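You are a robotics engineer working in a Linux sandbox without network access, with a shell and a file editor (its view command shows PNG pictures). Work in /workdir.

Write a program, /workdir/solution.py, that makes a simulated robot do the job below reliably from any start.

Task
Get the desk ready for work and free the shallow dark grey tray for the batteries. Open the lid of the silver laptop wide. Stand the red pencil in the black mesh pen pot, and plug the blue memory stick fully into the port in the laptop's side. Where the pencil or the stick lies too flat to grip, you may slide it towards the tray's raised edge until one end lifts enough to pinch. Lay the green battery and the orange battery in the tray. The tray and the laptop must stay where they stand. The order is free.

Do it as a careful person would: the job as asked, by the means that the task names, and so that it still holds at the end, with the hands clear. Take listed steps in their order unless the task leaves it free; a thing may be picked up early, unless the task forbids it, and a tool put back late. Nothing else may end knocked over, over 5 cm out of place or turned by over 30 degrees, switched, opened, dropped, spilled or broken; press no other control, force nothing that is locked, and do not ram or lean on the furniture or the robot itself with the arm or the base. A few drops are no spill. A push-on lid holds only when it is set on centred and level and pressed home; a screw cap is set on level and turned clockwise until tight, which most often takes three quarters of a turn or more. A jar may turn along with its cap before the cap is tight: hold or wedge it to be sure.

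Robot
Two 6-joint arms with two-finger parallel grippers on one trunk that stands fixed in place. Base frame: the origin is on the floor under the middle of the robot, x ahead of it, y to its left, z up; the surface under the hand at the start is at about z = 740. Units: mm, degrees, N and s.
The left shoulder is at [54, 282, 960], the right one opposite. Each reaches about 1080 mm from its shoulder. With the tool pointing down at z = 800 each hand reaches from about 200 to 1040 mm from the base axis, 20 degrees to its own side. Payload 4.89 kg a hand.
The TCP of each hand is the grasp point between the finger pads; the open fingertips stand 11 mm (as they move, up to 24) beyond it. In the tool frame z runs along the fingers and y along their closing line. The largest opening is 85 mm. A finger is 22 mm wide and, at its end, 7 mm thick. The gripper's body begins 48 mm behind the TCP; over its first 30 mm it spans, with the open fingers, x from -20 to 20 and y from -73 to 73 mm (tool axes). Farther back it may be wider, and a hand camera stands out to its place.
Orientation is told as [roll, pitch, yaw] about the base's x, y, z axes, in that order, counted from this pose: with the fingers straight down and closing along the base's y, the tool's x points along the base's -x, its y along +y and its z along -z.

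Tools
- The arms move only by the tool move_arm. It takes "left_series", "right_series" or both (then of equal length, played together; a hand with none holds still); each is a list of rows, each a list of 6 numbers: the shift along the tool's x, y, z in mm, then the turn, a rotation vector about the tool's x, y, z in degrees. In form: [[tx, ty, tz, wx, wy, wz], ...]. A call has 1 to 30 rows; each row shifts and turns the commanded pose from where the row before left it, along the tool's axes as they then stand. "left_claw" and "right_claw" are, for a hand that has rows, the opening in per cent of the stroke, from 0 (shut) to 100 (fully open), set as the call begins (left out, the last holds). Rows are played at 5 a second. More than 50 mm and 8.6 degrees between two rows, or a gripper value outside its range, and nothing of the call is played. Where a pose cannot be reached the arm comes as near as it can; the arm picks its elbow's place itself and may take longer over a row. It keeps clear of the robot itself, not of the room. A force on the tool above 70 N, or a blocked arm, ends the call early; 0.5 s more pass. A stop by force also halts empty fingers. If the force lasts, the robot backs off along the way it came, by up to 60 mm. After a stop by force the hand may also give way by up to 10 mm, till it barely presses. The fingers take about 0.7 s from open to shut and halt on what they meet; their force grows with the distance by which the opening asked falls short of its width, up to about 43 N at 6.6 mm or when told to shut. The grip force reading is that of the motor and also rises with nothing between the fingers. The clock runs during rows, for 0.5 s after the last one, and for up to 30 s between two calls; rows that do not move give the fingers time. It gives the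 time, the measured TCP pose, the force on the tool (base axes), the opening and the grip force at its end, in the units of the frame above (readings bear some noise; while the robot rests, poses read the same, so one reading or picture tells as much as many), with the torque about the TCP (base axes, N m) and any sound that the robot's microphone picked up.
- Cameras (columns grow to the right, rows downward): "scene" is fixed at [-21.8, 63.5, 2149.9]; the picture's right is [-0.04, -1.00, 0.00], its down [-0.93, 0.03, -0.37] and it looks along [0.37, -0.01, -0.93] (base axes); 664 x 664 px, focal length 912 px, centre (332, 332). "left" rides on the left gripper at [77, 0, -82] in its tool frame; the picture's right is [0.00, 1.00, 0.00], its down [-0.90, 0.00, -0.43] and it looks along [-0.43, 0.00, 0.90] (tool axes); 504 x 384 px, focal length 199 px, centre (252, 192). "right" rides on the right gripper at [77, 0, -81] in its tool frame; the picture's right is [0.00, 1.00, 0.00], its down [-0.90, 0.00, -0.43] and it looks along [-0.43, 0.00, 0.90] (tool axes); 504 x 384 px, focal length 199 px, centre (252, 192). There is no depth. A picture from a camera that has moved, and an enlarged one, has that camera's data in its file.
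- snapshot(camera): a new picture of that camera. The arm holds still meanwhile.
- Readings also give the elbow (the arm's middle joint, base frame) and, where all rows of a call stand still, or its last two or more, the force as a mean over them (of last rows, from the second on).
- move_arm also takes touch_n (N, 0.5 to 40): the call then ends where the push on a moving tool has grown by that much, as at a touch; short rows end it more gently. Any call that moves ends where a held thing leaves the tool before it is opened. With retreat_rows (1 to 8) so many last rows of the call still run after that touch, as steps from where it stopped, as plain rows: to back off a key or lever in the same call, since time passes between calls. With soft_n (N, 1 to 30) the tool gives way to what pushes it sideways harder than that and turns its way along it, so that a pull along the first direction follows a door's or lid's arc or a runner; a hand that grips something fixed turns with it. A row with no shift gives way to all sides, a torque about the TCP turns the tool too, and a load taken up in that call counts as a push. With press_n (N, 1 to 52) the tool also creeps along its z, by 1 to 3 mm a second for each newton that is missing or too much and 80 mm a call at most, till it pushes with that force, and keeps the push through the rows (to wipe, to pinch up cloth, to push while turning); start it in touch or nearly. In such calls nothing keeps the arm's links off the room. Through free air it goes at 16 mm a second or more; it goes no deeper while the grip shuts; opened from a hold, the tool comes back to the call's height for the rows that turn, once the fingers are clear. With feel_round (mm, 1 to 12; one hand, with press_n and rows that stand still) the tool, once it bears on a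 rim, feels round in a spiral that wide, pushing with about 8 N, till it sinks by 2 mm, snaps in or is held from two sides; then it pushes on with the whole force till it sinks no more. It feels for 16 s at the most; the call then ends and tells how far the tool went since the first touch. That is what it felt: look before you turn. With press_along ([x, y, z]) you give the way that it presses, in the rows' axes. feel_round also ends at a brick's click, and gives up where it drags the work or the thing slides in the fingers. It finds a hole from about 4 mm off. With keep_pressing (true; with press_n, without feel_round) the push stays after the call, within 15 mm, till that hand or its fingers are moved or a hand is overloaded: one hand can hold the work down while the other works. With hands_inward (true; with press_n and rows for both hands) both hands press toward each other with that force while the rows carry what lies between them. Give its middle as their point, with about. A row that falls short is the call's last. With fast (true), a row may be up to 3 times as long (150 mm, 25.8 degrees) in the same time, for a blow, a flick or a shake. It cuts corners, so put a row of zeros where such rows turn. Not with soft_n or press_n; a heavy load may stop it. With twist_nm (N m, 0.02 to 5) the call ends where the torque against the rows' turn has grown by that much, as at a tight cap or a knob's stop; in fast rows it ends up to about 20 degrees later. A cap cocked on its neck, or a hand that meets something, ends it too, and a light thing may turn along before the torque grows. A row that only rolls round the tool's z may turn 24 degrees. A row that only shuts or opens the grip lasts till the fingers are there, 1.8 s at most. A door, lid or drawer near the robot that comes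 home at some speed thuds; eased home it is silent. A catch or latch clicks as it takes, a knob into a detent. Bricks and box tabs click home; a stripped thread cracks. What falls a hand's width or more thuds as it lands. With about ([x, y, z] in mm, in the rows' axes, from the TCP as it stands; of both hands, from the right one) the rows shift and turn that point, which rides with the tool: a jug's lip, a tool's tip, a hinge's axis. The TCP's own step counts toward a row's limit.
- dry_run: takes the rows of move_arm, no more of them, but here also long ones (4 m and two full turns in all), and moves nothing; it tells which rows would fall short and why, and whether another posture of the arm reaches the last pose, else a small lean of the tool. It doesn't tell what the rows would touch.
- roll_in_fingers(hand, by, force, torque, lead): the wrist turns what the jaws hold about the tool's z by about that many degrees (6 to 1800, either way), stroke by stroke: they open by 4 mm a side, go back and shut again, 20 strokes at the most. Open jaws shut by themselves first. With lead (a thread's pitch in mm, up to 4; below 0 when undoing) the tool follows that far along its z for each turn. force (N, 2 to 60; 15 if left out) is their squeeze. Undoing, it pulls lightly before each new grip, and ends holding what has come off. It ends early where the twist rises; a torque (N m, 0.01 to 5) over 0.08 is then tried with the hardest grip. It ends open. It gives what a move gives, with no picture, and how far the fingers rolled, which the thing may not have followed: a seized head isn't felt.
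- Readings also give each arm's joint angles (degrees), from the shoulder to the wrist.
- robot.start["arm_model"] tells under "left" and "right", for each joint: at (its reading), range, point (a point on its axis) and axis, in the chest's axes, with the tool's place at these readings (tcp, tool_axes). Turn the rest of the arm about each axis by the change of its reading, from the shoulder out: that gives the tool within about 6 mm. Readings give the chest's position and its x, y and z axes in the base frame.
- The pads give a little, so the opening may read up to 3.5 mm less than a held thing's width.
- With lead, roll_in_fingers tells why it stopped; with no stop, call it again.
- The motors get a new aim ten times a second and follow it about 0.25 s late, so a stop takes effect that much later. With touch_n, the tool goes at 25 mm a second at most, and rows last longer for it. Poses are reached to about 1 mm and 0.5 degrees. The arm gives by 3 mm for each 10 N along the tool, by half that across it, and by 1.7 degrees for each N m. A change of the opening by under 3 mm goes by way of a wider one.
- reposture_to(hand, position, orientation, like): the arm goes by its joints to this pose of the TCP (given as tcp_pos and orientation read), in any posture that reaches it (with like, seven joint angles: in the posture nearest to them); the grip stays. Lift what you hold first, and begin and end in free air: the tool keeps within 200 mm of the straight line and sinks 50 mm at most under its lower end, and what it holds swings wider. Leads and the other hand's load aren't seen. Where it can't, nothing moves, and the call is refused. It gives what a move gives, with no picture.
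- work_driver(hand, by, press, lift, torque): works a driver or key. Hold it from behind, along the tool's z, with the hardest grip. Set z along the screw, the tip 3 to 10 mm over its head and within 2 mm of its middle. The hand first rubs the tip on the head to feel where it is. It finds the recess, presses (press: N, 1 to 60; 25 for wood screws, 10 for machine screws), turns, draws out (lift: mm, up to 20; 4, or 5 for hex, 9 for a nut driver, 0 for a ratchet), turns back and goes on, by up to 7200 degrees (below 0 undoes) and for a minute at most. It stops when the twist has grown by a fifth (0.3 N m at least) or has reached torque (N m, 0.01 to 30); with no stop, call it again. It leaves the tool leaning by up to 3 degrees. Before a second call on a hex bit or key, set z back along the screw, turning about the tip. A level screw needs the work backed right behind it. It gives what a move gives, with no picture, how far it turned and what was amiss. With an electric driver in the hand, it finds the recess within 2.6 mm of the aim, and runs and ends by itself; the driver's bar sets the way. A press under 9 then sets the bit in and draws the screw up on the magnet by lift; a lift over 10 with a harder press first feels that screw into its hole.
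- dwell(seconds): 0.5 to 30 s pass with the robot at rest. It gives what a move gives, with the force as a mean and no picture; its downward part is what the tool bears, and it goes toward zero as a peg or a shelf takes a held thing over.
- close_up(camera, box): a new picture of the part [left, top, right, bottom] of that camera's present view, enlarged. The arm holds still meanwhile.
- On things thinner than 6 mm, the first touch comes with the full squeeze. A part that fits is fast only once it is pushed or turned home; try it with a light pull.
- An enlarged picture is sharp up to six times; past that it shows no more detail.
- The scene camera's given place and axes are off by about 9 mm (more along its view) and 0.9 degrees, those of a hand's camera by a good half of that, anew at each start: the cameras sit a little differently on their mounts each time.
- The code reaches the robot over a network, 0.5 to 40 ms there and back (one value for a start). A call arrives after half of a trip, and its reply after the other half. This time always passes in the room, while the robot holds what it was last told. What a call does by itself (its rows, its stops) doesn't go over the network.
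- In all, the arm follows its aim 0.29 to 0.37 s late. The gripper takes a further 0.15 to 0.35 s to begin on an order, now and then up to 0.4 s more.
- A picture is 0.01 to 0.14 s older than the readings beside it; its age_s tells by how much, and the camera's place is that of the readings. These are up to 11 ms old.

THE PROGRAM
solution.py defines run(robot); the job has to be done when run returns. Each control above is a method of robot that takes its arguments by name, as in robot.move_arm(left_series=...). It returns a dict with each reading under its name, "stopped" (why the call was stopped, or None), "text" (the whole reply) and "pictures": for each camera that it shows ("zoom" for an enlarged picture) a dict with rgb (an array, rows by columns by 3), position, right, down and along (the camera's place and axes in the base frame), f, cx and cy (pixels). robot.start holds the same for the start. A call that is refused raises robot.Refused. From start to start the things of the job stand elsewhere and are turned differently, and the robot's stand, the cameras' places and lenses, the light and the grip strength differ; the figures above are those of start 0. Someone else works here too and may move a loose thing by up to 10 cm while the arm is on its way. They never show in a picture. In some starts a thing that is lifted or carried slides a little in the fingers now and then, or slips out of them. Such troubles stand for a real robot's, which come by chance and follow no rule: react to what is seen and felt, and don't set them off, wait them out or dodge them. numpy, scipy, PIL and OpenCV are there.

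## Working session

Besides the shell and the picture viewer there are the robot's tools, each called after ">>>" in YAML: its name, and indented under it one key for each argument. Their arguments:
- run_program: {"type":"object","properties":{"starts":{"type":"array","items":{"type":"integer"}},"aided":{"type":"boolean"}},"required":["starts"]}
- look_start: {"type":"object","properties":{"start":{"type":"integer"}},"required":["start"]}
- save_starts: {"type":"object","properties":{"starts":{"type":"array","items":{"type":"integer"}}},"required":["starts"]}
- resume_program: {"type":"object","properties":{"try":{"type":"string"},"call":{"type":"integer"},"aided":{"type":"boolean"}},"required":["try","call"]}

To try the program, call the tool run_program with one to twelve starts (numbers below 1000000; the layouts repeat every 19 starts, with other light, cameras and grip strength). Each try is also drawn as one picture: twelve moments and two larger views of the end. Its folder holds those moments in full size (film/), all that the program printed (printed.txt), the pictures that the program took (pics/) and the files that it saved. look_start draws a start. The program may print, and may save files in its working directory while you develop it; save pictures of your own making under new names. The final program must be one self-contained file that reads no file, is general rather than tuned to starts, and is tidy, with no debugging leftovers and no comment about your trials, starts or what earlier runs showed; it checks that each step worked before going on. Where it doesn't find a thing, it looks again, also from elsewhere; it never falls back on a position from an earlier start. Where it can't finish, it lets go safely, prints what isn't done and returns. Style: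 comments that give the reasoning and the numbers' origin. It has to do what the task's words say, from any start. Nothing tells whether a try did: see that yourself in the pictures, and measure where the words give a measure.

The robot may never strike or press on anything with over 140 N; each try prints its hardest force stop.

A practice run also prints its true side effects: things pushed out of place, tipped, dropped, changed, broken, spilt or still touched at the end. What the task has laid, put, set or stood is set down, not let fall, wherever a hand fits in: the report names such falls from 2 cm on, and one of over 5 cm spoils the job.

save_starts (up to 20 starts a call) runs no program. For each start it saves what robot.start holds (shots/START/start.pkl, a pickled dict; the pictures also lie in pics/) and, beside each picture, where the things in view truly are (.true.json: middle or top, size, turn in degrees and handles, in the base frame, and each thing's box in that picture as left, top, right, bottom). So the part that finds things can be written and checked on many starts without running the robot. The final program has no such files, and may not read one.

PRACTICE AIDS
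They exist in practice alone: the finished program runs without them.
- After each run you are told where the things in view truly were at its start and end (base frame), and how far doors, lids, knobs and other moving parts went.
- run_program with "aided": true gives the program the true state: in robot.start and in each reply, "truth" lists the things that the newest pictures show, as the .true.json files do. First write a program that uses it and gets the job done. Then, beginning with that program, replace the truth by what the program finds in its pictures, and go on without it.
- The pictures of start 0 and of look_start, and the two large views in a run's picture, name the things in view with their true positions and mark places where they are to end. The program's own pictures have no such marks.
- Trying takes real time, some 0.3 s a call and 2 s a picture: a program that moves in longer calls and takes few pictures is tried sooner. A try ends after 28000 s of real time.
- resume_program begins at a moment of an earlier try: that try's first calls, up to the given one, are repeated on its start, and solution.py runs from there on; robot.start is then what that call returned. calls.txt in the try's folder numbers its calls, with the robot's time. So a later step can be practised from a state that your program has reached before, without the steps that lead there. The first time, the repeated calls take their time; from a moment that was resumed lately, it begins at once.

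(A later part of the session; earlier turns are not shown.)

```bash
cd /workdir/dev; wc -l p*.py; cat build.sh; cat p1_core.py p2_calib.py
```

```text
  308 p1_core.py
   60 p2_calib.py
  122 p3_bars.py
  169 p4_outlines.py
  298 p5_scene.py
  453 p6_work.py
 1410 total
#!/bin/bash
cd /workdir
cat dev/p[0-9]_*.py > dev/lib.py
if [ -n "$1" ]; then cat dev/lib.py "$1" > solution.py; else cp dev/lib.py solution.py; fi
"""Ready the desk: open the laptop, plug in the stick, lay the batteries in the
tray and stand the pencil in the pot.

Everything is found with the two hand cameras, which first calibrate
themselves on the wood grain. Grips and set-downs are chosen by testing a
model of the hand against what was seen. Each job is a loop of look, act and
look again, so a thing that was moved or has slipped is simply fetched anew.
Units: mm, degrees, N; base frame unless said otherwise.
"""
from collections import namedtuple

import cv2
import numpy as np
from scipy.ndimage import median_filter
from scipy.spatial.transform import Rotation

DESK = 740.0                      # from the robot's description
UP = np.array([0.0, 0.0, 1.0])


class Trouble(Exception):
    """A step did not work; its text says what was seen or felt."""


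# ---------------------------------------------------------------- geometry

Pose = namedtuple("Pose", "p R")  # R's columns are the tool's x, y and z


def unit(v):
    return np.asarray(v, float) / np.linalg.norm(v)


def heading(angle):
    """The level unit vector at this angle from the base's x."""
    a = np.radians(angle)
    return np.array([np.cos(a), np.sin(a), 0.0])


def bearing(v):
    return float(np.degrees(np.arctan2(v[1], v[0])))


def turn(axis, angle):
    return Rotation.from_rotvec(unit(axis) * np.radians(angle)).as_matrix()


def axes(roll=0.0, pitch=0.0, yaw=0.0):
    """Tool axes for an orientation as the robot reads it."""
    euler = Rotation.from_euler("xyz", [roll, pitch, yaw], degrees=True)
    return euler.as_matrix() @ np.diag([-1.0, 1.0, -1.0])


def pointing(z, x):
    """Tool axes with the fingers along z and the camera on the side of x."""
    z = unit(z)
    x = unit(x - z * (x @ z))
    return np.column_stack([x, np.cross(z, x), z])


def shifted(pose, by):
    return Pose(pose.p + by, pose.R)


def at_height(pose, z):
    return Pose(np.array([pose.p[0], pose.p[1], z]), pose.R)


def tip_reach(opening):
    """How far the fingertips stand beyond the TCP.

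    Each finger swings on a 57 mm link, which gives the described 11 mm when
    open and 24 mm when nearly shut.
    """
    return np.sqrt(57.0 ** 2 - (opening / 2 - 6.0) ** 2) - 33.0


# --------------------------------------------------------------------- arms

# Link sizes, read off robot.start["arm_model"].
UPPER_ARM, FOREARM, WRIST_OUT, WRIST_ON, WRIST_TO_TCP = 425.0, 392.0, 134.0, 100.0, 242.0
STROKE = 85.0
CAMERA_AT = np.array([77.0, 0.0, -81.7])   # tool frame, as described

Posture = namedtuple("Posture", "roll margin joints")


class Arm:
    """One arm: absolute poses in, rows of move_arm out; and its camera."""

    def __init__(self, robot, side):
        self.robot, self.side = robot, side
        sign = 1.0 if side == "left" else -1.0
        self.base = np.array([60.0, 420.0 * sign, 960.0])
        self.offset = -WRIST_OUT * sign          # the wrist lies inward of the arm
        self.mount = np.zeros(6)                 # camera error, see mount_error()
        self.holds, self.held = None, None       # a Kind, and its pose in the tool frame
        self.read(robot.start)
        self.aim = self.pose                     # the commanded pose, as far as known

    def read(self, reply):
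        self.text = reply["text"]
        self.stopped = reply["stopped"]
        self.pose = Pose(np.array(reply[self.side + "_tcp_pos"], float),
                         axes(*reply[self.side + "_orientation"]))
        self.opening = reply[self.side + "_grip_width"]
        self.force = np.array(reply[self.side + "_wrist_force"], float)

    def wrist(self, p, z):
        """The wrist's middle, the arm plane's normal and the last but one joint's axis."""
        middle = p - WRIST_TO_TCP * z
        out = middle - self.base
        slant = np.arcsin(np.clip(self.offset / np.hypot(out[0], out[1]), -1, 1))
        normal = heading(bearing(out) - np.degrees(slant) + 90)
        return middle, normal, unit(np.cross(z, normal))

    def posture(self, pose):
        """The last joint's angle, the room left to any limit, and the joints' places.

        The margin counts 1 for ample room and falls below 0 where the arm
        would be folded, stretched, at the last joint's stop (175 degrees) or
        near the straight wrist, where it swings wildly.
        """
        x, _, z = pose.R.T
        middle, normal, axis = self.wrist(pose.p, z)
        roll = np.degrees(np.arctan2(np.cross(axis, -x) @ z, axis @ -x))
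        bend = middle - WRIST_ON * axis
        forearm_end = bend - self.offset * normal
        line = forearm_end - self.base
        span = np.linalg.norm(line)
        along = (UPPER_ARM ** 2 - FOREARM ** 2 + span ** 2) / (2 * span)
        rise = np.sqrt(max(UPPER_ARM ** 2 - along ** 2, 0.0))
        elbow = self.base + (line * along + np.cross(line, normal) * rise) / span
        ahead = line @ np.cross(normal, UP)
        margin = min((168 - abs(roll)) / 25, (ahead - 130) / 80, (795 - span) / 50,
                     (0.9 - abs(z @ normal)) / 0.2, 1.0)
        return Posture(roll, margin, np.array([middle, bend, forearm_end, elbow]))

    def swing(self, start, end):
        """Poses along a straight line on which the last joint turns evenly.

        The shortest turn between two orientations may lead through that
        joint's stop; this way never does.
        """
        rolls = self.posture(start).roll, self.posture(end).roll
        tilt = np.degrees(np.arccos(np.clip(start.R[:, 2] @ end.R[:, 2], -1, 1)))
        count = int(max(np.linalg.norm(end.p - start.p) / 45,
                        np.hypot(rolls[1] - rolls[0], tilt) / 7.5)) + 1
        poses = []
        for t in np.arange(1, count) / count:
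            p = start.p + t * (end.p - start.p)
            z = unit(start.R[:, 2] + t * (end.R[:, 2] - start.R[:, 2]))
            back = turn(z, rolls[0] + t * (rolls[1] - rolls[0])) @ self.wrist(p, z)[2]
            poses.append(Pose(p, pointing(z, -back)))
        return poses + [end]

    def rows(self, poses, step=48.0):
        """Rows that lead through the poses, each with the pose it ends at."""
        (p, R), rows = self.aim, []
        for goal in poses:
            spin = Rotation.from_matrix(R.T @ goal.R).as_rotvec()
            count = int(max(np.linalg.norm(goal.p - p) / step,
                            np.degrees(np.linalg.norm(spin)) / 8.4)) + 1
            shift, spin = (goal.p - p) / count, spin / count
            for _ in range(count):
                row = [float(v) for v in (*(R.T @ shift), *np.degrees(spin))]
                p, R = p + shift, R @ Rotation.from_rotvec(spin).as_matrix()
                rows.append((row, Pose(p, R)))
        return rows

    def move(self, poses, opening=None, step=48.0, rest=1, touch=None):
        """Go through the poses; False if the robot ended the move early.

        The arm lags by a third of a second, so rows at rest let it arrive
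        before the reading, or the next picture, is taken.
        """
        rows = self.rows(poses, step)
        last = rows[-1][1] if rows else self.aim
        rows += [([0.0] * 6, last)] * (0 if touch else rest)
        options = {"touch_n": touch} if touch else {}
        if opening is not None:
            options[self.side + "_claw"] = float(np.clip(100 * opening / STROKE, 0, 100))
        for first in range(0, len(rows), 30):
            part = rows[first:first + 30]
            self.read(self.robot.move_arm(
                **{self.side + "_series": [row for row, _ in part]}, **options))
            short = "out of reach" in self.text
            self.aim = self.pose if short or self.stopped else part[-1][1]
            if short:
                raise Trouble(f"the {self.side} arm could not reach a pose")
            if self.stopped:
                return False
        return True

    def go(self, *poses, **options):
        """A move through free air, which nothing should stop."""
        if not self.move(poses, **options):
            raise Trouble(f"the {self.side} arm was stopped: {self.stopped}")

    def settle(self, pose, within=0.4):
        """Poses are reached to 1 mm only; take out the rest by the readings."""
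        self.go(pose, rest=2)
        for _ in range(3):
            if np.abs(self.pose.p - pose.p).max() <= within:
                break
            self.aim = self.pose
            self.go(pose, rest=2)

    def grip(self, opening):
        """Set the fingers and wait for them: up to 0.75 s to begin, 0.7 s to go."""
        self.move([], opening=opening, rest=5)

    def view(self, picture):
        """The camera's place is tied to the TCP reading, which is what moves are aimed by."""
        return View(picture, self.pose.p + self.pose.R @ CAMERA_AT, self.mount, on_hand=True)

    def look(self, point=None, zoom=1.0):
        """A picture, enlarged about a point if one is given."""
        if point is None:
            return self.view(self.robot.snapshot(camera=self.side)["pictures"][self.side])
        seen = (self.pose.R.T @ (point - self.pose.p) - CAMERA_AT) @ CAMERA_AXES
        seen = (seen - self.mount[:3]) @ Rotation.from_rotvec(self.mount[3:], True).as_matrix()
        half = HALF_PICTURE / zoom
        middle = np.clip(HALF_PICTURE + FOCAL * seen[:2] / seen[2], half, 2 * HALF_PICTURE - half)
        return self.view(self.close_up(*(middle - half), *(middle + half)))

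    def close_up(self, *box):
        box = [float(v) for v in np.clip(box, 0, np.tile(2 * HALF_PICTURE, 2))]
        return self.robot.close_up(camera=self.side, box=box)["pictures"]["zoom"]

    def panorama(self):
        """The part of the view that the fingers leave free, at twice the detail."""
        halves = [self.close_up(left, 24, left + 252, 216) for left in (0, 252)]
        return self.view(dict(halves[0], rgb=np.hstack([half["rgb"] for half in halves])))


# ----------------------------------------------------------------- pictures

# The hand cameras, as described: picture axes in the tool frame, lens, size.
CAMERA_AXES = np.array([[0.0, 1.0, 0.0], [-0.9026, 0.0, -0.4305], [-0.4305, 0.0, 0.9026]]).T
FOCAL, HALF_PICTURE = 199.1, np.array([252.0, 192.0])


class View:
    """A picture and where it was taken from."""

    def __init__(self, picture, position, mount, on_hand):
        self.rgb = np.asarray(picture["rgb"], np.float32)
        self.focal = picture["f"]
        self.centre = np.array([picture["cx"], picture["cy"]]) - 0.5
        self.given = Pose(np.asarray(position, float),
                          np.column_stack([picture[k] for k in ("right", "down", "along")]))
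        self.on_hand = on_hand
        self.correct(mount)

    def correct(self, mount):
        """Shift (mm) and turn (degrees) the camera in its own axes."""
        self.p = self.given.p + self.given.R @ mount[:3]
        self.R = self.given.R @ Rotation.from_rotvec(mount[3:6], True).as_matrix()

    def pixels(self, points):
        seen = (points - self.p) @ self.R
        return self.centre + self.focal * seen[..., :2] / np.maximum(seen[..., 2:], 1.0)

    def on_level(self, pixels, z):
        """Where the rays through these pixels meet the level z."""
        rays = ((pixels - self.centre) / self.focal) @ self.R[:, :2].T + self.R[:, 2]
        return self.p + rays * (z - self.p[2]) / rays[..., 2:]

    def shows(self, points, beside_fingers=False):
        """Which points are in the picture and not behind the open fingers or the palm."""
        pixels = self.pixels(points)
        inside = ((pixels > 0) & (pixels < np.array(self.rgb.shape[1::-1]) - 1)).all(-1)
        if beside_fingers or not self.on_hand:
            return inside
        across, down = np.moveaxis((pixels - self.centre) / self.focal, -1, 0)
        return inside & ((down < 0.12) | ((np.abs(across) < 0.27) & (down < 0.6)))

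    def sample(self, image, points):
        """The image's values at the points (any shape of array)."""
        pixels = self.pixels(points).astype(np.float32)
        grid = pixels.reshape(-1, *pixels.shape[-2:])
        values = cv2.remap(image, grid[..., 0], grid[..., 1], cv2.INTER_LINEAR,
                           borderMode=cv2.BORDER_REPLICATE)
        return values.reshape(pixels.shape[:-1] + image.shape[2:])


def around(centre, reach, step):
    """Ticks along x and along y; reach is one number, or one for each."""
    return [np.arange(middle - half, middle + half + step / 2, step)
            for middle, half in zip(centre, np.broadcast_to(reach, 2))]


def level_grid(centre, half, step, z):
    """A rectangle of points at the level z; columns run along x, rows along y."""
    x, y = np.meshgrid(*around(centre, half, step))
    return np.stack([x, y, np.full_like(x, z)], -1)


def blur(image, sigma):
    return cv2.GaussianBlur(image, (0, 0), sigma)




def warmth(logs):
    """A colour measure in which shade and grain cancel: wood has 0.7, grey things 0 to 0.3."""
    return (logs[..., 0] + logs[..., 1]) / 2 - logs[..., 2]


def grain(view, brightness, grid, width):
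    """The desk's pattern, seen from above, with the light and the contrast evened out."""
    flat = view.sample(brightness, grid)
    band = blur(flat, width) - blur(flat, 3.5 * width)
    return band / np.sqrt(blur(band * band, 5 * width) + 1e-4)


def grain_slopes(view, pattern, grid, step, errors):
    """How that pattern changes with each of the camera's six errors."""
    sparse = cv2.resize(grid, (24, 24))
    along_y, along_x = np.gradient(pattern, step)
    slopes = []
    for nudge in 0.01 * np.eye(6):
        view.correct(errors + nudge)
        pixels = view.pixels(sparse)
        view.correct(errors)
        flow = (view.on_level(pixels, DESK) - sparse) / 0.01
        flow = cv2.resize(flow.astype(np.float32), pattern.shape)
        slopes.append(along_x * flow[..., 0] + along_y * flow[..., 1])
    return np.stack(slopes, -1)


def mount_error(views, centre):
    """The camera's shift and turn that make the bare desk look the same in all views.

    Gauss-Newton from coarse to fine. Whatever stands above the desk, or
    glares, differs from view to view and so loses its weight. The priors are
    the described errors: about 5 mm and half a degree.
    """
    errors = np.zeros(6)
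    prior = 1 / np.array([4, 4, 4, 0.5, 0.5, 0.5]) ** 2
    brightness = [np.log(view.rgb[..., 1] + 15) for view in views]
    wood = [(warmth(np.log(blur(view.rgb, 1.0) + 8)) > 0.4).astype(np.float32) for view in views]
    for size, rounds, alike in ((6, 5, 0.15), (3, 4, 0.15), (1.5, 4, 0.05)):
        step = max(1.0, size / 2)
        width = size / step
        grid = level_grid(centre, 170, step, DESK)
        for _ in range(rounds):
            for view in views:
                view.correct(errors)
            patterns = np.array([grain(view, image, grid, width)
                                 for view, image in zip(views, brightness)])
            slopes = np.array([grain_slopes(view, pattern, grid, step, errors)
                               for view, pattern in zip(views, patterns)])
            shown = np.array([blur(view.shows(grid) * view.sample(image, grid), 3 * width)
                              for view, image in zip(views, wood)])
            weights = shown = np.clip(10 * shown - 9, 1e-6, 1)
            for _ in range(3):
                misfit = patterns - (patterns * weights).sum(0) / weights.sum(0)
                local = np.array([blur(one * one, 3 * width) for one in misfit])
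                weights = shown / (1 + local / alike) ** 2
            weights = weights[..., None]
            slopes -= (slopes * weights).sum(0) / weights.sum(0)
            # Neighbouring samples are not independent: one counts per patch of 4 widths.
            weighted = (slopes * weights).reshape(-1, 6).T.astype(float) / (0.05 * (4 * width) ** 2)
            normal = weighted @ slopes.reshape(-1, 6) + np.diag(prior)
            errors -= 1.2 * np.linalg.solve(normal, weighted @ misfit.ravel() + prior * errors)
    return errors
```

```bash
cd /workdir/dev; cat p3_bars.py p4_outlines.py
```

```text
# ----------------------------------------------------------- finding things

def search(score, guesses, spread, rounds=10):
    """The best of the guesses, improved by trying ever closer about the best few."""
    random = np.random.default_rng(0)
    for shrink in 0.7 ** np.arange(rounds):
        best = guesses[np.argsort(-score(guesses))[:30]]
        tries = np.repeat(best, 15, axis=0)
        guesses = np.vstack([best, tries + shrink * spread * random.normal(size=tries.shape)])
    found = guesses[np.argsort(-score(guesses))[:10]]
    found = found[(np.abs(found - found[0]) <= spread).all(1)].mean(0)
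    return found, float(score(found[None])[0])


def lattice(*ticks):
    """All combinations of the given values, one to a row."""
    return np.stack(np.meshgrid(*ticks, indexing="ij"), -1).reshape(-1, len(ticks))


def placed(points, guesses):
    """Flat points (rows of x, y) as they lie for each guess of x, y and yaw."""
    yaw = np.radians(guesses[:, 2:3])
    x, y = points[..., 0], points[..., 1]
    return np.stack([guesses[:, :1] + x * np.cos(yaw) - y * np.sin(yaw),
                     guesses[:, 1:2] + x * np.sin(yaw) + y * np.cos(yaw)], -1)


def ramp(values, low, high):
    return np.clip((values - low) / (high - low), 0, 1)


def surroundings(values, step):
    """The median over about 60 mm, more than any of the small things covers."""
    coarse = cv2.resize(values, None, fx=step / 4, fy=step / 4, interpolation=cv2.INTER_AREA)
    return cv2.resize(median_filter(coarse, 15, mode="nearest"), values.shape[::-1])


# The four small things are bars, painted over one stretch and bare metal over
# the next. Stretches count from the bar's middle towards the metal end. All
# sizes in this file were measured in the hand cameras' pictures.
Kind = namedtuple("Kind", "name colour length width height paint metal")
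GREEN = Kind("green battery", "green", 50.0, 14.0, 14.0, (-25.0, 17.5), (18.0, 24.0))
ORANGE = Kind("orange battery", "orange", 50.0, 14.0, 14.0, (-25.0, 17.5), (18.0, 24.0))
PENCIL = Kind("pencil", "red", 172.0, 7.5, 7.5, (-73.0, 62.0), (63.0, 76.0))
STICK = Kind("memory stick", "blue", 42.0, 17.0, 7.0, (-21.0, 11.0), (12.0, 20.0))
BARS = (GREEN, ORANGE, PENCIL, STICK)
PLUG = 6.5        # how far the stick's plug stands out of its metal end


def paint_map(logs, colour, step):
    """How surely each place has this colour, from 0 to 1.

    Ratios of the channels don't change with shade or exposure. As logarithms
    of red and blue over green, wood is (0.4, -0.5), the green paint
    (-0.6, -0.55), the blue (-0.55, 0.3), the red (0.9, -0.2) and the orange
    (0.6, -0.9). Orange is so near to wood that it is judged by how much
    warmer it is than the wood round it.
    """
    red, blue = logs[..., 0] - logs[..., 1], logs[..., 2] - logs[..., 1]
    if colour == "green":
        return ramp(np.minimum(-red, -blue), 0.05, 0.35)
    if colour == "blue":
        return ramp(np.minimum(blue - red, 3 * blue + 0.3), 0.25, 0.65)
    if colour == "red":
        return ramp(np.minimum(red + blue, red - 0.2), 0.1, 0.45)
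    warm = warmth(logs)
    usual = np.median(warm[warm > 0.4]) if (warm > 0.4).mean() > 0.2 else 0.7
    wood = surroundings(np.where(warm > 0.4, warm, usual), step)
    return ramp(warm - wood, 0.08, 0.3) * ramp(red, 0.05, 0.2) * ramp(-blue, 0.4, 0.55)


def fit_bar(view, kind, frame, reach):
    """The bar that lies in the frame's x-y plane within reach of its origin.

    Gives the bar's pose and a score: 1 where the paint fills the template and
    ends at its edge, about 0 where there is no such bar. Lettering and glare
    hide paint, so bright spots inside count for part.
    """
    step = 0.5 if np.max(reach) < 40 else 1.0
    half = np.broadcast_to(reach, 2) + kind.length / 2 + 15
    flat = level_grid((0, 0), half, step, 0.0) @ frame.R.T + frame.p
    logs = np.log(blur(view.sample(view.rgb, flat), 0.6) + 8)
    shown = view.shows(flat, beside_fingers=True).astype(np.float32)
    paint = paint_map(logs, kind.colour, step) * shown
    shine = ramp(logs[..., 2] - surroundings(logs[..., 2], step), 0.1, 0.5) * shown
    brush = cv2.getStructuringElement(cv2.MORPH_ELLIPSE, (int(10 / step) | 1,) * 2)
    filled = cv2.morphologyEx(paint, cv2.MORPH_CLOSE, brush)
    maps = np.dstack([blur(one, 1.0 / step) for one in
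                      (filled, np.maximum(filled, 0.8 * shine), shine * (1 - paint), shown)])

    (tail, head), side = kind.paint, kind.width / 2
    stations, lanes = np.linspace(tail + 1, head - 1, 16), np.linspace(1 - side, side - 1, 5)
    inside = lattice(stations, lanes)
    beside = lattice(stations, [-side - 2, side + 2])
    ends = lattice([tail - 5, tail - 2, head + 2, head + 5], lanes[1:-1])
    caps = lattice([tail + 1, tail + 4, head - 1, head - 4], lanes[1:-1])
    metal = lattice(np.linspace(*kind.metal, 3), lanes[1:-1])

    def read(points, guesses, layer):
        cells = np.rint(np.clip(placed(points, guesses) + half, 0, 2 * half - step) / step)
        return maps[cells[..., 1].astype(int), cells[..., 0].astype(int), layer]

    def score(guesses):
        seen = np.maximum(read(inside, guesses, 3).mean(1), 0.7)
        painted = read(inside, guesses, 0).reshape(-1, len(stations), len(lanes)).max(2).mean(1)
        body = read(inside, guesses, 1).mean(1) - read(beside, guesses, 0).mean(1)
        length = read(caps, guesses, 0).mean(1) - read(ends, guesses, 0).mean(1)
        shape = 0.6 * body / seen + 0.2 * length + 0.2 * read(metal, guesses, 2).mean(1)
        return shape * ramp(painted / seen, 0.1, 0.7)

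    # Only patches of paint about as wide as the bar are worth trying.
    stride = int(3 / step)
    blobs = (blur(filled, side / step) - blur(filled, 3 * side / step))[::stride, ::stride]
    rows, columns = np.unravel_index(np.argsort(-blobs, None)[:400], blobs.shape)
    guesses = lattice(np.arange(len(rows)), np.arange(0, 360, 6))
    spots = 3.0 * np.column_stack([columns, rows])[guesses[:, 0]] - half
    guesses = np.column_stack([spots, guesses[:, 1]])
    guesses[:, :2] = placed(np.array([[-(tail + head) / 2, 0.0]]), guesses)[:, 0]
    (x, y, yaw), quality = search(score, guesses, np.array([2.0, 2.0, 3.0]))
    return Pose(frame.p + frame.R @ [x, y, 0.0], frame.R @ turn(UP, yaw)), quality


# The large things are known by their outlines. Sizes are along the thing's own
# x (for all of them roughly away from the robot), y and z.
TRAY, TRAY_WALL, TRAY_FLOOR = np.array([75.0, 135.0, 9.0]), 4.5, 4.0
POT_RADIUS, POT_HEIGHT, POT_FLOOR = 40.0, 98.0, 5.0
LAPTOP = np.array([248.0, 356.0, 11.5])
HINGE, LID_LENGTH, LID_THICKNESS = np.array([121.3, 0.0, 13.0]), 244.0, 5.0
FOOT_WIDTH = 265.0


def edge_points(corners, count=12):
    """Points along a chain of corners that runs anticlockwise, and the outward normals."""
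    corners = np.array(corners, float)
    share = np.linspace(0.08, 0.92, count)[:, None]
    points = np.vstack([a + share * (b - a) for a, b in zip(corners, corners[1:])])
    along = np.repeat([unit(b - a) for a, b in zip(corners, corners[1:])], count, axis=0)
    return points, along[:, ::-1] * [1, -1]


def rectangle(size):
    return np.array([[1, 1], [-1, 1], [-1, -1], [1, -1], [1, 1]]) * np.array(size[:2]) / 2


def lifted(flat, z):
    return np.concatenate([flat, np.broadcast_to(z, flat.shape[:-1])[..., None]], -1)


class Edges:
    """A view prepared for testing outlines against it."""

    def __init__(self, view):
        self.view = view
        logs = np.log(blur(view.rgb, 0.8) + 8)
        self.layers = np.dstack([warmth(logs), logs[..., 1]])

    def at(self, points):
        """Warmth and brightness at the points; not a number where they are out of view."""
        column, row = np.moveaxis(np.rint(self.view.pixels(points)).astype(int), -1, 0)
        shown = self.view.shows(points)
        values = self.layers[row * shown, column * shown]
        return np.where(shown[..., None], values, np.nan)

    def step(self, locate, outline, gap, on_wood=True, grey=True):
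        """How much of an outline has grey within and wood, or just something else, without."""
        points, normals = outline
        total = 0.0
        for distance in (gap / 3, 2 * gap / 3, gap):
            inner, outer = (self.at(locate(points + side * distance * normals)) for side in (-1, 1))
            change = np.clip((outer - inner)[..., 0] / 0.4, -1, 1)
            if not on_wood:
                change = np.maximum(change, ramp(np.abs(inner - outer)[..., 1], 0.05, 0.4))
            if grey:
                change *= ramp(inner[..., 0], 0.65, 0.4)
            total += np.nan_to_num(change, nan=0.1).mean(-1) / 3
        return total


def fit_flat(edges, outline, z, guesses, gap):
    """The place and yaw of a level outline; first with a wide tolerance, then closely."""
    for tolerance in (gap, 3.0):
        def score(tries):
            return edges.step(lambda flat: lifted(placed(flat, tries), z), outline, tolerance)
        found, quality = search(score, guesses, tolerance * np.array([0.5, 0.5, 0.3]))
        guesses = found[None]
    return Pose(np.array([*found[:2], DESK]), turn(UP, found[2])), quality


def fit_tray(view, centre, reach):
    guesses = lattice(*around(centre, reach, 12), np.arange(-90, 90, 15))
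    return fit_flat(Edges(view), edge_points(rectangle(TRAY), 6), DESK + TRAY[2] / 2, guesses, 12.0)


def fit_foot(view, centre, reach):
    """The middle of the front edge of the monitor's foot; the screen hides the rest."""
    front = np.array([[40, 0.5], [0, 0.5], [0, -0.5], [40, -0.5]]) * [1, FOOT_WIDTH]
    guesses = lattice(*around(centre, reach, 15), np.arange(-15, 16, 5))
    return fit_flat(Edges(view), edge_points(front, 8), DESK + 3, guesses, 15.0)


def fit_pot(view, centre, reach):
    """The pot shows as its dark floor and, well above that, its thin dark rim."""
    edges = Edges(view)
    ring = np.array([heading(angle)[:2] for angle in range(0, 360, 15)])

    def score(tries):
        floor = edges.step(lambda flat: lifted(flat + tries[:, None], DESK + POT_FLOOR),
                           (POT_RADIUS * ring, ring), 8.0, on_wood=False)
        light = [edges.at(lifted(radius * ring + tries[:, None], DESK + POT_HEIGHT - 2))[..., 1]
                 for radius in POT_RADIUS + np.array([-7, -2.5, -0.5, 4])]
        line = np.minimum(light[0], light[3]) - np.minimum(light[1], light[2])
        return (floor + np.nan_to_num(ramp(line, 0.0, 0.4), nan=0.1).mean(-1)) / 2

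    found, quality = search(score, lattice(*around(centre, reach, 4)), np.array([2.0, 2.0]))
    return Pose(np.array([*found, DESK]), np.eye(3)), quality


def on_lid(flat, tries, lift):
    """Points of the lid, given as they lie when it is shut, for tries of x, y, yaw and angle."""
    angle, out = np.radians(tries[:, 3:4]), HINGE[0] - flat[:, 0]
    x = HINGE[0] - out * np.cos(angle) + lift * np.sin(angle)
    z = DESK + HINGE[2] + out * np.sin(angle) + lift * np.cos(angle)
    return lifted(placed(np.stack(np.broadcast_arrays(x, flat[:, 1]), -1), tries), z)


def fit_laptop(view, guesses, lid_faces_up):
    """The laptop's pose and its lid's angle, by the outlines of lid and base.

    A low lid shows its back and covers most of the base; an open one shows the
    screen and leaves three sides of the base free.
    """
    edges = Edges(view)
    outline = edge_points(rectangle(LAPTOP)[:4])
    for gap in (24.0, 9.0, 3.0):
        def score(tries):
            lid = edges.step(lambda flat: on_lid(flat, tries, LID_THICKNESS * lid_faces_up),
                             edge_points(rectangle(LAPTOP)) if lid_faces_up else outline,
                             gap, on_wood=False, grey=lid_faces_up)
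            base = edges.step(lambda flat: lifted(placed(flat, tries), DESK + LAPTOP[2] / 2),
                              outline, gap)
            both = 0.8 * lid + 0.2 * base if lid_faces_up else 0.5 * lid + 0.5 * base
            return both * (tries[:, 3] > 12)     # lower still, it would just trace the base
        found, quality = search(score, guesses, gap * np.array([0.5, 0.5, 0.2, 0.2]))
        guesses = found[None]
    return Pose(np.array([*found[:2], DESK]), turn(UP, found[2])), found[3], quality


# The port is in the laptop's left side; in the laptop's own axes.
PORT, SLOT = np.array([39.6, 178.5, 6.2]), np.array([8.6, 3.0])


def fit_port(view, expected):
    """The port's middle: a slot darker than the wall on all four sides of it.

    It is sought on its own level, where the slanted view makes it 3 mm deep.
    """
    light = np.log(blur(view.rgb.mean(-1), 1.5) + 4)
    across = np.linspace(-1, 1, 7)
    half_x, half_y = SLOT / 2
    parts = [lattice(across * (half_x - 0.7), [-0.7, 0, 0.7])]
    for side in (-1, 1):
        parts += [lattice(side * (half_x + np.array([0.5, 1.0, 1.5])), [-0.5, 0, 0.5]),
                  lattice(across * (half_x - 1), side * (half_y + np.array([0.7, 1.4])))]

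    def score(tries):
        slot, *walls = (view.sample(light, lifted(part + tries[:, None], 0.0) @ expected.R.T
                                    + expected.p).mean(-1) for part in parts)
        return (np.min(walls, 0) + np.mean(walls, 0)) / 2 - slot

    found, quality = search(score, lattice(*around((0, 0), 7, 0.5)), np.array([0.3, 0.3]))
    return expected.p + expected.R @ [*found, 0.0], quality


def pencil_in_pot(view, pot):
    """How much red shows along the best line that leans out of the pot."""
    red = paint_map(np.log(blur(view.rgb, 0.6) + 8), "red", 1.0)
    above = np.linspace(0.72, 0.86, 8)[:, None]      # the painted part that clears any rim

    def score(tries):
        inner = POT_RADIUS - 4
        foot, rim = (part / np.maximum(np.linalg.norm(part, axis=1, keepdims=True) / inner, 1)
                     for part in (tries[:, :2], tries[:, 2:]))
        foot, rim = lifted(foot, POT_FLOOR), lifted(rim, POT_HEIGHT)
        axis = (rim - foot) / np.linalg.norm(rim - foot, axis=1, keepdims=True)
        points = pot.p + foot[:, None] + PENCIL.length * above * axis[:, None]
        return (view.sample(red, points) * view.shows(points)).mean(-1)

    ticks = np.linspace(-36, 36, 13)
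    return search(score, lattice(ticks, ticks, ticks, ticks), np.full(4, 3.0), rounds=4)[1]
```

```bash
cd /workdir/dev; cat p5_scene.py
```

```text
# ------------------------------------------------------------ keeping clear

def compose(a, b):
    """The pose b, which is given in the frame a, in the frame that a is given in."""
    return Pose(a.p + a.R @ b.p, a.R @ b.R)


def inverse(pose):
    return Pose(-pose.R.T @ pose.p, pose.R.T)


def backed(pose, distance):
    """The tool's pose drawn back along the fingers."""
    return shifted(pose, -distance * pose.R[:, 2])


def hand_balls(opening):
    """Balls (x, y, z, radius) in the tool frame that cover the hand.

    The pads are exact, to fit between things; the rest has 4 mm to spare.
    """
    tip, gap = tip_reach(opening), opening / 2
    pad = lattice(np.linspace(-11, 11, 5), [gap, gap + 7], tip - np.array([0, 6, 13]), [0])
    linkage = np.array([[11, gap + 7, tip - 18, 2], [13, gap + 32, tip - 46, 4],
                        [20, 68, -62, 4], [20, 68, -88, 4], [20, 10, -48, 4]])
    edge = np.vstack([np.linspace(a, b, 5) for a, b in zip(linkage, linkage[1:])])
    half = np.vstack([pad, edge, edge * [0, 1, 1, 1], edge * [-1, 1, 1, 1]])
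    body = [[0, 0, z, 45] for z in (-112, -145, -180)]
    camera = [[83, 0, -95, 33], [50, 0, -112, 28]]
    return np.vstack([half, half * [1, -1, 1, 1], body, camera])


def bar_balls(kind, pose):
    """Balls along a bar's axis; the stick's reach as far as its plug."""
    radius = kind.width / 2
    ends = np.array([-1, 1]) * (kind.length / 2 - radius) + [0, PLUG * (kind is STICK)]
    axis = pose.p + np.linspace(*ends, int(kind.length / 6))[:, None] * pose.R[:, 0]
    return np.column_stack([axis, np.full(len(axis), radius)])


def box(frame, middle, size):
    """A function that gives the distance of points from a box in that frame."""
    def distance(points):
        out = np.abs((points - frame.p) @ frame.R - middle) - np.array(size) / 2
        return np.linalg.norm(np.maximum(out, 0), axis=-1) + np.minimum(out.max(-1), 0)
    return distance


class Scene:
    """Where things were last seen, and how near the hand would come to them."""

    def __init__(self):
        self.tray = self.foot = self.pot = self.laptop = None
        self.lid = 0.0
        self.bars = {}             # Kind: Pose, for those that lie somewhere
        self.pencil_stands = False

    def ground(self, point):
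        """The level that a thing at this place lies on."""
        for frame, size, top in ((self.tray, TRAY, TRAY_FLOOR), (self.laptop, LAPTOP, LAPTOP[2])):
            if (np.abs((point - frame.p) @ frame.R)[:2] < size[:2] / 2).all():
                return DESK + top
        return DESK

    def lies_in_tray(self, kind):
        """Whether both ends are inside the walls, give or take the 2 mm that pictures err by."""
        if kind not in self.bars:
            return False
        bar = compose(inverse(self.tray), self.bars[kind])
        reach = np.abs(bar.p[:2]) + kind.length / 2 * np.abs(bar.R[:2, 0])
        return bool((reach < TRAY[:2] / 2 - TRAY_WALL + 2).all())

    def pot_distance(self, points):
        """A pencil that stands in the pot makes it 70 mm higher and 35 mm wider all round."""
        out = points - self.pot.p
        across = np.hypot(out[..., 0], out[..., 1]) - POT_RADIUS - 35 * self.pencil_stands
        above = out[..., 2] - POT_HEIGHT - 70 * self.pencil_stands
        return (np.hypot(np.maximum(across, 0), np.maximum(above, 0))
                + np.minimum(np.maximum(across, above), 0))

    def monitor_distance(self, points):
        """The screen, 940 mm wide, hangs 105 mm above the desk. Its middle is 88 mm
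        behind the foot's edge and its ends curve forward by 58 mm."""
        x, y, z = np.moveaxis((points - self.foot.p) @ self.foot.R, -1, 0)
        return np.max([88 - 58 * (y / 470) ** 2 - x, 105 - z, np.abs(y) - 480], 0)

    def solids(self, without=()):
        """Distance functions of all that is in the way; what a thing lies on is left out."""
        solids = [box(self.tray, [0, -700, 35], [900, 440, 70])]   # mouse and other gear
        for axis in (0, 1):
            size = np.where(np.arange(3) == axis, TRAY_WALL, TRAY)
            out = (TRAY - size) / 2
            solids += [box(self.tray, side * out + UP * TRAY[2] / 2, size) for side in (-1, 1)]
        solids += [box(pose, [0, 0, 0], [kind.length, kind.width, kind.height])
                   for kind, pose in self.bars.items() if kind not in without]
        if self.foot is not None:
            solids += [self.monitor_distance, box(self.foot, [110, 0, 3], [220, FOOT_WIDTH, 6])]
        if self.pot is not None and "pot" not in without:
            solids.append(self.pot_distance)
        if self.laptop is not None:
            hinge = compose(self.laptop, Pose(HINGE, turn([0, 1, 0], self.lid)))
            solids.append(box(hinge, [-LID_LENGTH / 2, 0, 2], [LID_LENGTH, LAPTOP[1], 10]))
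            if "laptop" not in without:
                solids.append(box(self.laptop, UP * LAPTOP[2] / 2, LAPTOP))
        return solids

    def clearance(self, arm, poses, balls, without=()):
        """The least gap between the arm at these poses and anything else."""
        points, radii = [], np.concatenate([balls[:, 3], np.full(6, 60.0)])
        for pose in poses:
            joints = arm.posture(pose).joints
            forearm = np.linspace(joints[2], joints[3], 4)
            points.append(np.vstack([pose.p + balls[:, :3] @ pose.R.T, joints[:2], forearm]))
        points = np.array(points)
        bulky = radii > 20
        gaps = [(solid(points) - radii).min() for solid in self.solids(without)]
        return min(*gaps, (points[:, bulky, 2] - radii[bulky] - DESK).min())


def rating(scene, arm, poses, balls, enough, without=()):
    """The clearance along the poses, less a toll where the arm nears its limits."""
    margin = min(arm.posture(pose).margin for pose in poses)
    if margin < 0:
        return -50.0 + margin
    return min(scene.clearance(arm, poses, balls, without), enough) - 6 * max(0.6 - margin, 0)


def route(scene, arm, goal, balls, without=()):
    """Poses that lead up, across and down to the goal, as low as is safe.

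    Low is better because a thing may slip. Where the straight way across is
    barred, it leads by the desk's front, clear of the lid and the monitor.
    """
    start = arm.aim
    enough = min(20.0, scene.clearance(arm, [start, goal], balls, without))
    needed = min(rating(scene, arm, [start, goal], balls, enough, without), enough - 2) - 1
    tried = []
    for level in DESK + np.array([60, 100, 160, 240, 340, 440]):
        up, down = (at_height(pose, max(level, pose.p[2])) for pose in (start, goal))
        across = arm.swing(up, down)
        middle = across[len(across) // 2]
        front = shifted(middle, [min(scene.tray.p[0] - 40 - middle.p[0], 0), 0, 0])
        for way in (across, arm.swing(up, front) + arm.swing(front, down)):
            poses = arm.swing(start, up) + way + arm.swing(down, goal)
            tried.append((rating(scene, arm, poses, balls, enough, without), poses))
            if tried[-1][0] >= needed:
                return poses
    best, poses = max(tried, key=lambda one: one[0])
    if best < min(needed, 0):
        raise Trouble(f"no free way for the {arm.side} arm")
    return poses


# ---------------------------------------------------- grips and set-downs

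HOVER = 130.0     # from here the camera has a whole thing in view above the fingertips
ENTRY = 125.0     # drawn out this far, the pencil's end is 20 mm above the pot
RELEASE, RETREAT = 30.0, 50.0     # the opening that frees the standing pencil, and the way back

# pose: the tool's, with the pads just off the ground; width: the thing's between the pads.
Grip = namedtuple("Grip", "pose width opening")


def grip_at(kind, bar, along, spin, tilt, spare):
    """A grip at a place along the bar, with the camera turned from its metal
    end by spin, and the hand tilted about the line on which it closes."""
    width = kind.length if spin % 180 else kind.width
    level = pointing(-UP, bar.R @ heading(spin))
    R = turn(level[:, 1], tilt) @ level
    # Tilted pads meet the thing near their lower corner, which is kept 1 mm up.
    rise = R[2, 0]
    tips = (bar.p + along * bar.R[:, 0] + 12 * rise * level[:, 0]
            + UP * (1.0 - kind.height / 2 + 11 * abs(rise)))
    return Grip(Pose(tips - tip_reach(width) * R[:, 2], R), width, width + 2 * spare)


def grip_choices(kind):
    """Ways to grip, as (along, spin, tilt, spare), each with how much it is disliked."""
    tilts = (0, -15, 15, -30, 30)
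    if kind is STICK:
        # Behind the middle, so the plug can go in; with the camera behind, to see the port.
        # Any other grip serves only to lay the stick where there is more room.
        return [((-6, spin, tilt, spare),
                 abs(tilt) / 10 + (6 - spare) / 2 + 6 * (spin == 0 or tilt != 0))
                for spin in (180, 0) for tilt in tilts for spare in (6, 4)]
    if kind is PENCIL:
        # Near one end and not pointing at it, for the hand to stay above the pot.
        # Any other grip serves only to lay the pencil where there is more room.
        def awkward(along, spin, tilt):
            return abs(along) < 40 or along * tilt * (-1 if spin else 1) > 0
        return [((along, spin, tilt, spare), abs(abs(along) - 54) / 15 + abs(tilt) / 8
                 + (7 - spare) / 2 + 5 * awkward(along, spin, tilt))
                for along in (0, -22, 22, -44, 44, -54, 54, -64, 64, -72, 72)
                for spin in (0, 180) for tilt in tilts for spare in (7, 4)]
    by_sides = [((along, spin, tilt, spare), abs(along) / 8 + abs(tilt) / 12 + (8 - spare) / 2)
                for along in (0, -9, 9, -18, 18) for spin in (0, 180)
                for tilt in tilts for spare in (8, 5)]
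    by_ends = [((0, spin, tilt, 7), 3.5 + abs(tilt) / 8) for spin in (90, 270) for tilt in tilts]
    return by_sides + by_ends


def best_of(options, rate):
    """The option that rates best once its dislike is taken off; rate(option) <= 0."""
    best, value, rated = None, -np.inf, -np.inf
    for option, dislike in sorted(options, key=lambda one: one[1]):
        if -dislike <= value:
            break
        this = rate(option)
        if this - dislike > value:
            best, value, rated = option, this - dislike, this
    return best, rated


def choose_grip(scene, arm, kind):
    """The most comfortable grip that leaves room round the hand on the way down."""
    bar, enough = scene.bars[kind], 8.0
    without = [kind] + ["laptop"] * (scene.ground(bar.p) > DESK + TRAY_FLOOR)
    options = [(grip_at(kind, bar, *way), dislike) for way, dislike in grip_choices(kind)]
    # Of equal grips, the one that needs the least turning from where the hand is.
    options = [(grip, dislike + (3 - np.trace(arm.aim.R.T @ grip.pose.R)) / 8)
               for grip, dislike in options]

    def rate(grip):
        poses = [backed(grip.pose, distance) for distance in (0, 12, 30, 60, 95, HOVER)]
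        return 2 * (rating(scene, arm, poses, hand_balls(grip.opening), enough, without) - enough)

    grip, rated = best_of(options, rate)
    if rated / 2 + enough < 0:
        raise Trouble(f"no room to grip the {kind.name}")
    return grip


def choose_bed(scene, arm, kind, held, opening, beds, enough):
    """Of the beds, given as (bar's pose, dislike), the tool's pose for the best one."""
    balls = np.vstack([hand_balls(opening), bar_balls(kind, held)])
    options = [(compose(bed, inverse(held)), dislike) for bed, dislike in beds]
    options = [(pose, dislike + (3 - np.trace(arm.aim.R.T @ pose.R)) / 8)
               for pose, dislike in options]

    def rate(pose):
        poses = [backed(pose, distance) for distance in (0, 15, 40, 80)]
        return 2 * (rating(scene, arm, poses, balls, enough) - enough)

    pose, rated = best_of(options, rate)
    if rated / 2 + enough < 0:
        raise Trouble(f"no room to lay the {kind.name} down")
    return pose


def tray_beds(scene, kind):
    """Places in the tray; those off its middle are liked, to leave room for one more."""
    level = TRAY_FLOOR + kind.height / 2
    return [(compose(scene.tray, Pose(np.array([x, y, level]), turn(UP, yaw))),
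             (48 - abs(x) - abs(y)) / 12)
            for x, y, yaw in lattice([-16, -8, 0, 8, 16], np.arange(-32, 33, 8), [0, 90, 180, 270])]


def desk_beds(scene, kind, near):
    """Places on the bare desk, which reaches from 90 mm before the tray to 180 mm behind."""
    beds = []
    for x, y, yaw in lattice(*around(near, 120, 30), np.arange(0, 360, 45)):
        point = np.array([x, y, DESK + kind.height / 2])
        depth = ((point - scene.tray.p) @ scene.foot.R)[0]
        if -90 < depth - kind.length / 2 and depth < 180 and scene.ground(point) == DESK:
            beds.append((Pose(point, turn(UP, yaw)), np.linalg.norm(point - near) / 30))
    return beds


def choose_stand(scene, arm, held):
    """The tool's pose with the pencil on the pot's floor, and the way out along the pencil.

    The longer end goes down. Leaning the pencil away from the hand keeps the
    wrist high; floor and rim are then passed equally far from the middle.
    """
    enough = 12.0
    top_end = -np.copysign(1, held.p @ held.R[:, 0])        # +1: the metal end is uppermost
    options = []
    for azimuth, lean in lattice(np.arange(-180, 180, 10), [15, 20, 25]):
        away, slope = heading(azimuth), np.radians(lean)
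        out = np.cos(slope) * UP + np.sin(slope) * away
        foot = scene.pot.p + POT_FLOOR * UP - away * np.tan(slope) * (POT_HEIGHT - POT_FLOOR) / 2
        pencil = Pose(foot + out * PENCIL.length / 2, pointing(np.cos(slope) * -away
                      + np.sin(slope) * UP, top_end * out))
        pose = compose(pencil, inverse(held))
        options.append(((pose, out), abs(lean - 20) / 3 + abs(azimuth - 20) / 90))

    def rate(option):
        pose, out = option
        poses = [shifted(pose, out * distance) for distance in (0, 40, 80, ENTRY)]
        poses.append(backed(pose, RETREAT))
        return rating(scene, arm, poses, hand_balls(RELEASE), enough) - enough

    option, rated = best_of(options, rate)
    if rated + enough < 4:
        raise Trouble("held like this, the pencil does not reach the pot's floor")
    return option
```

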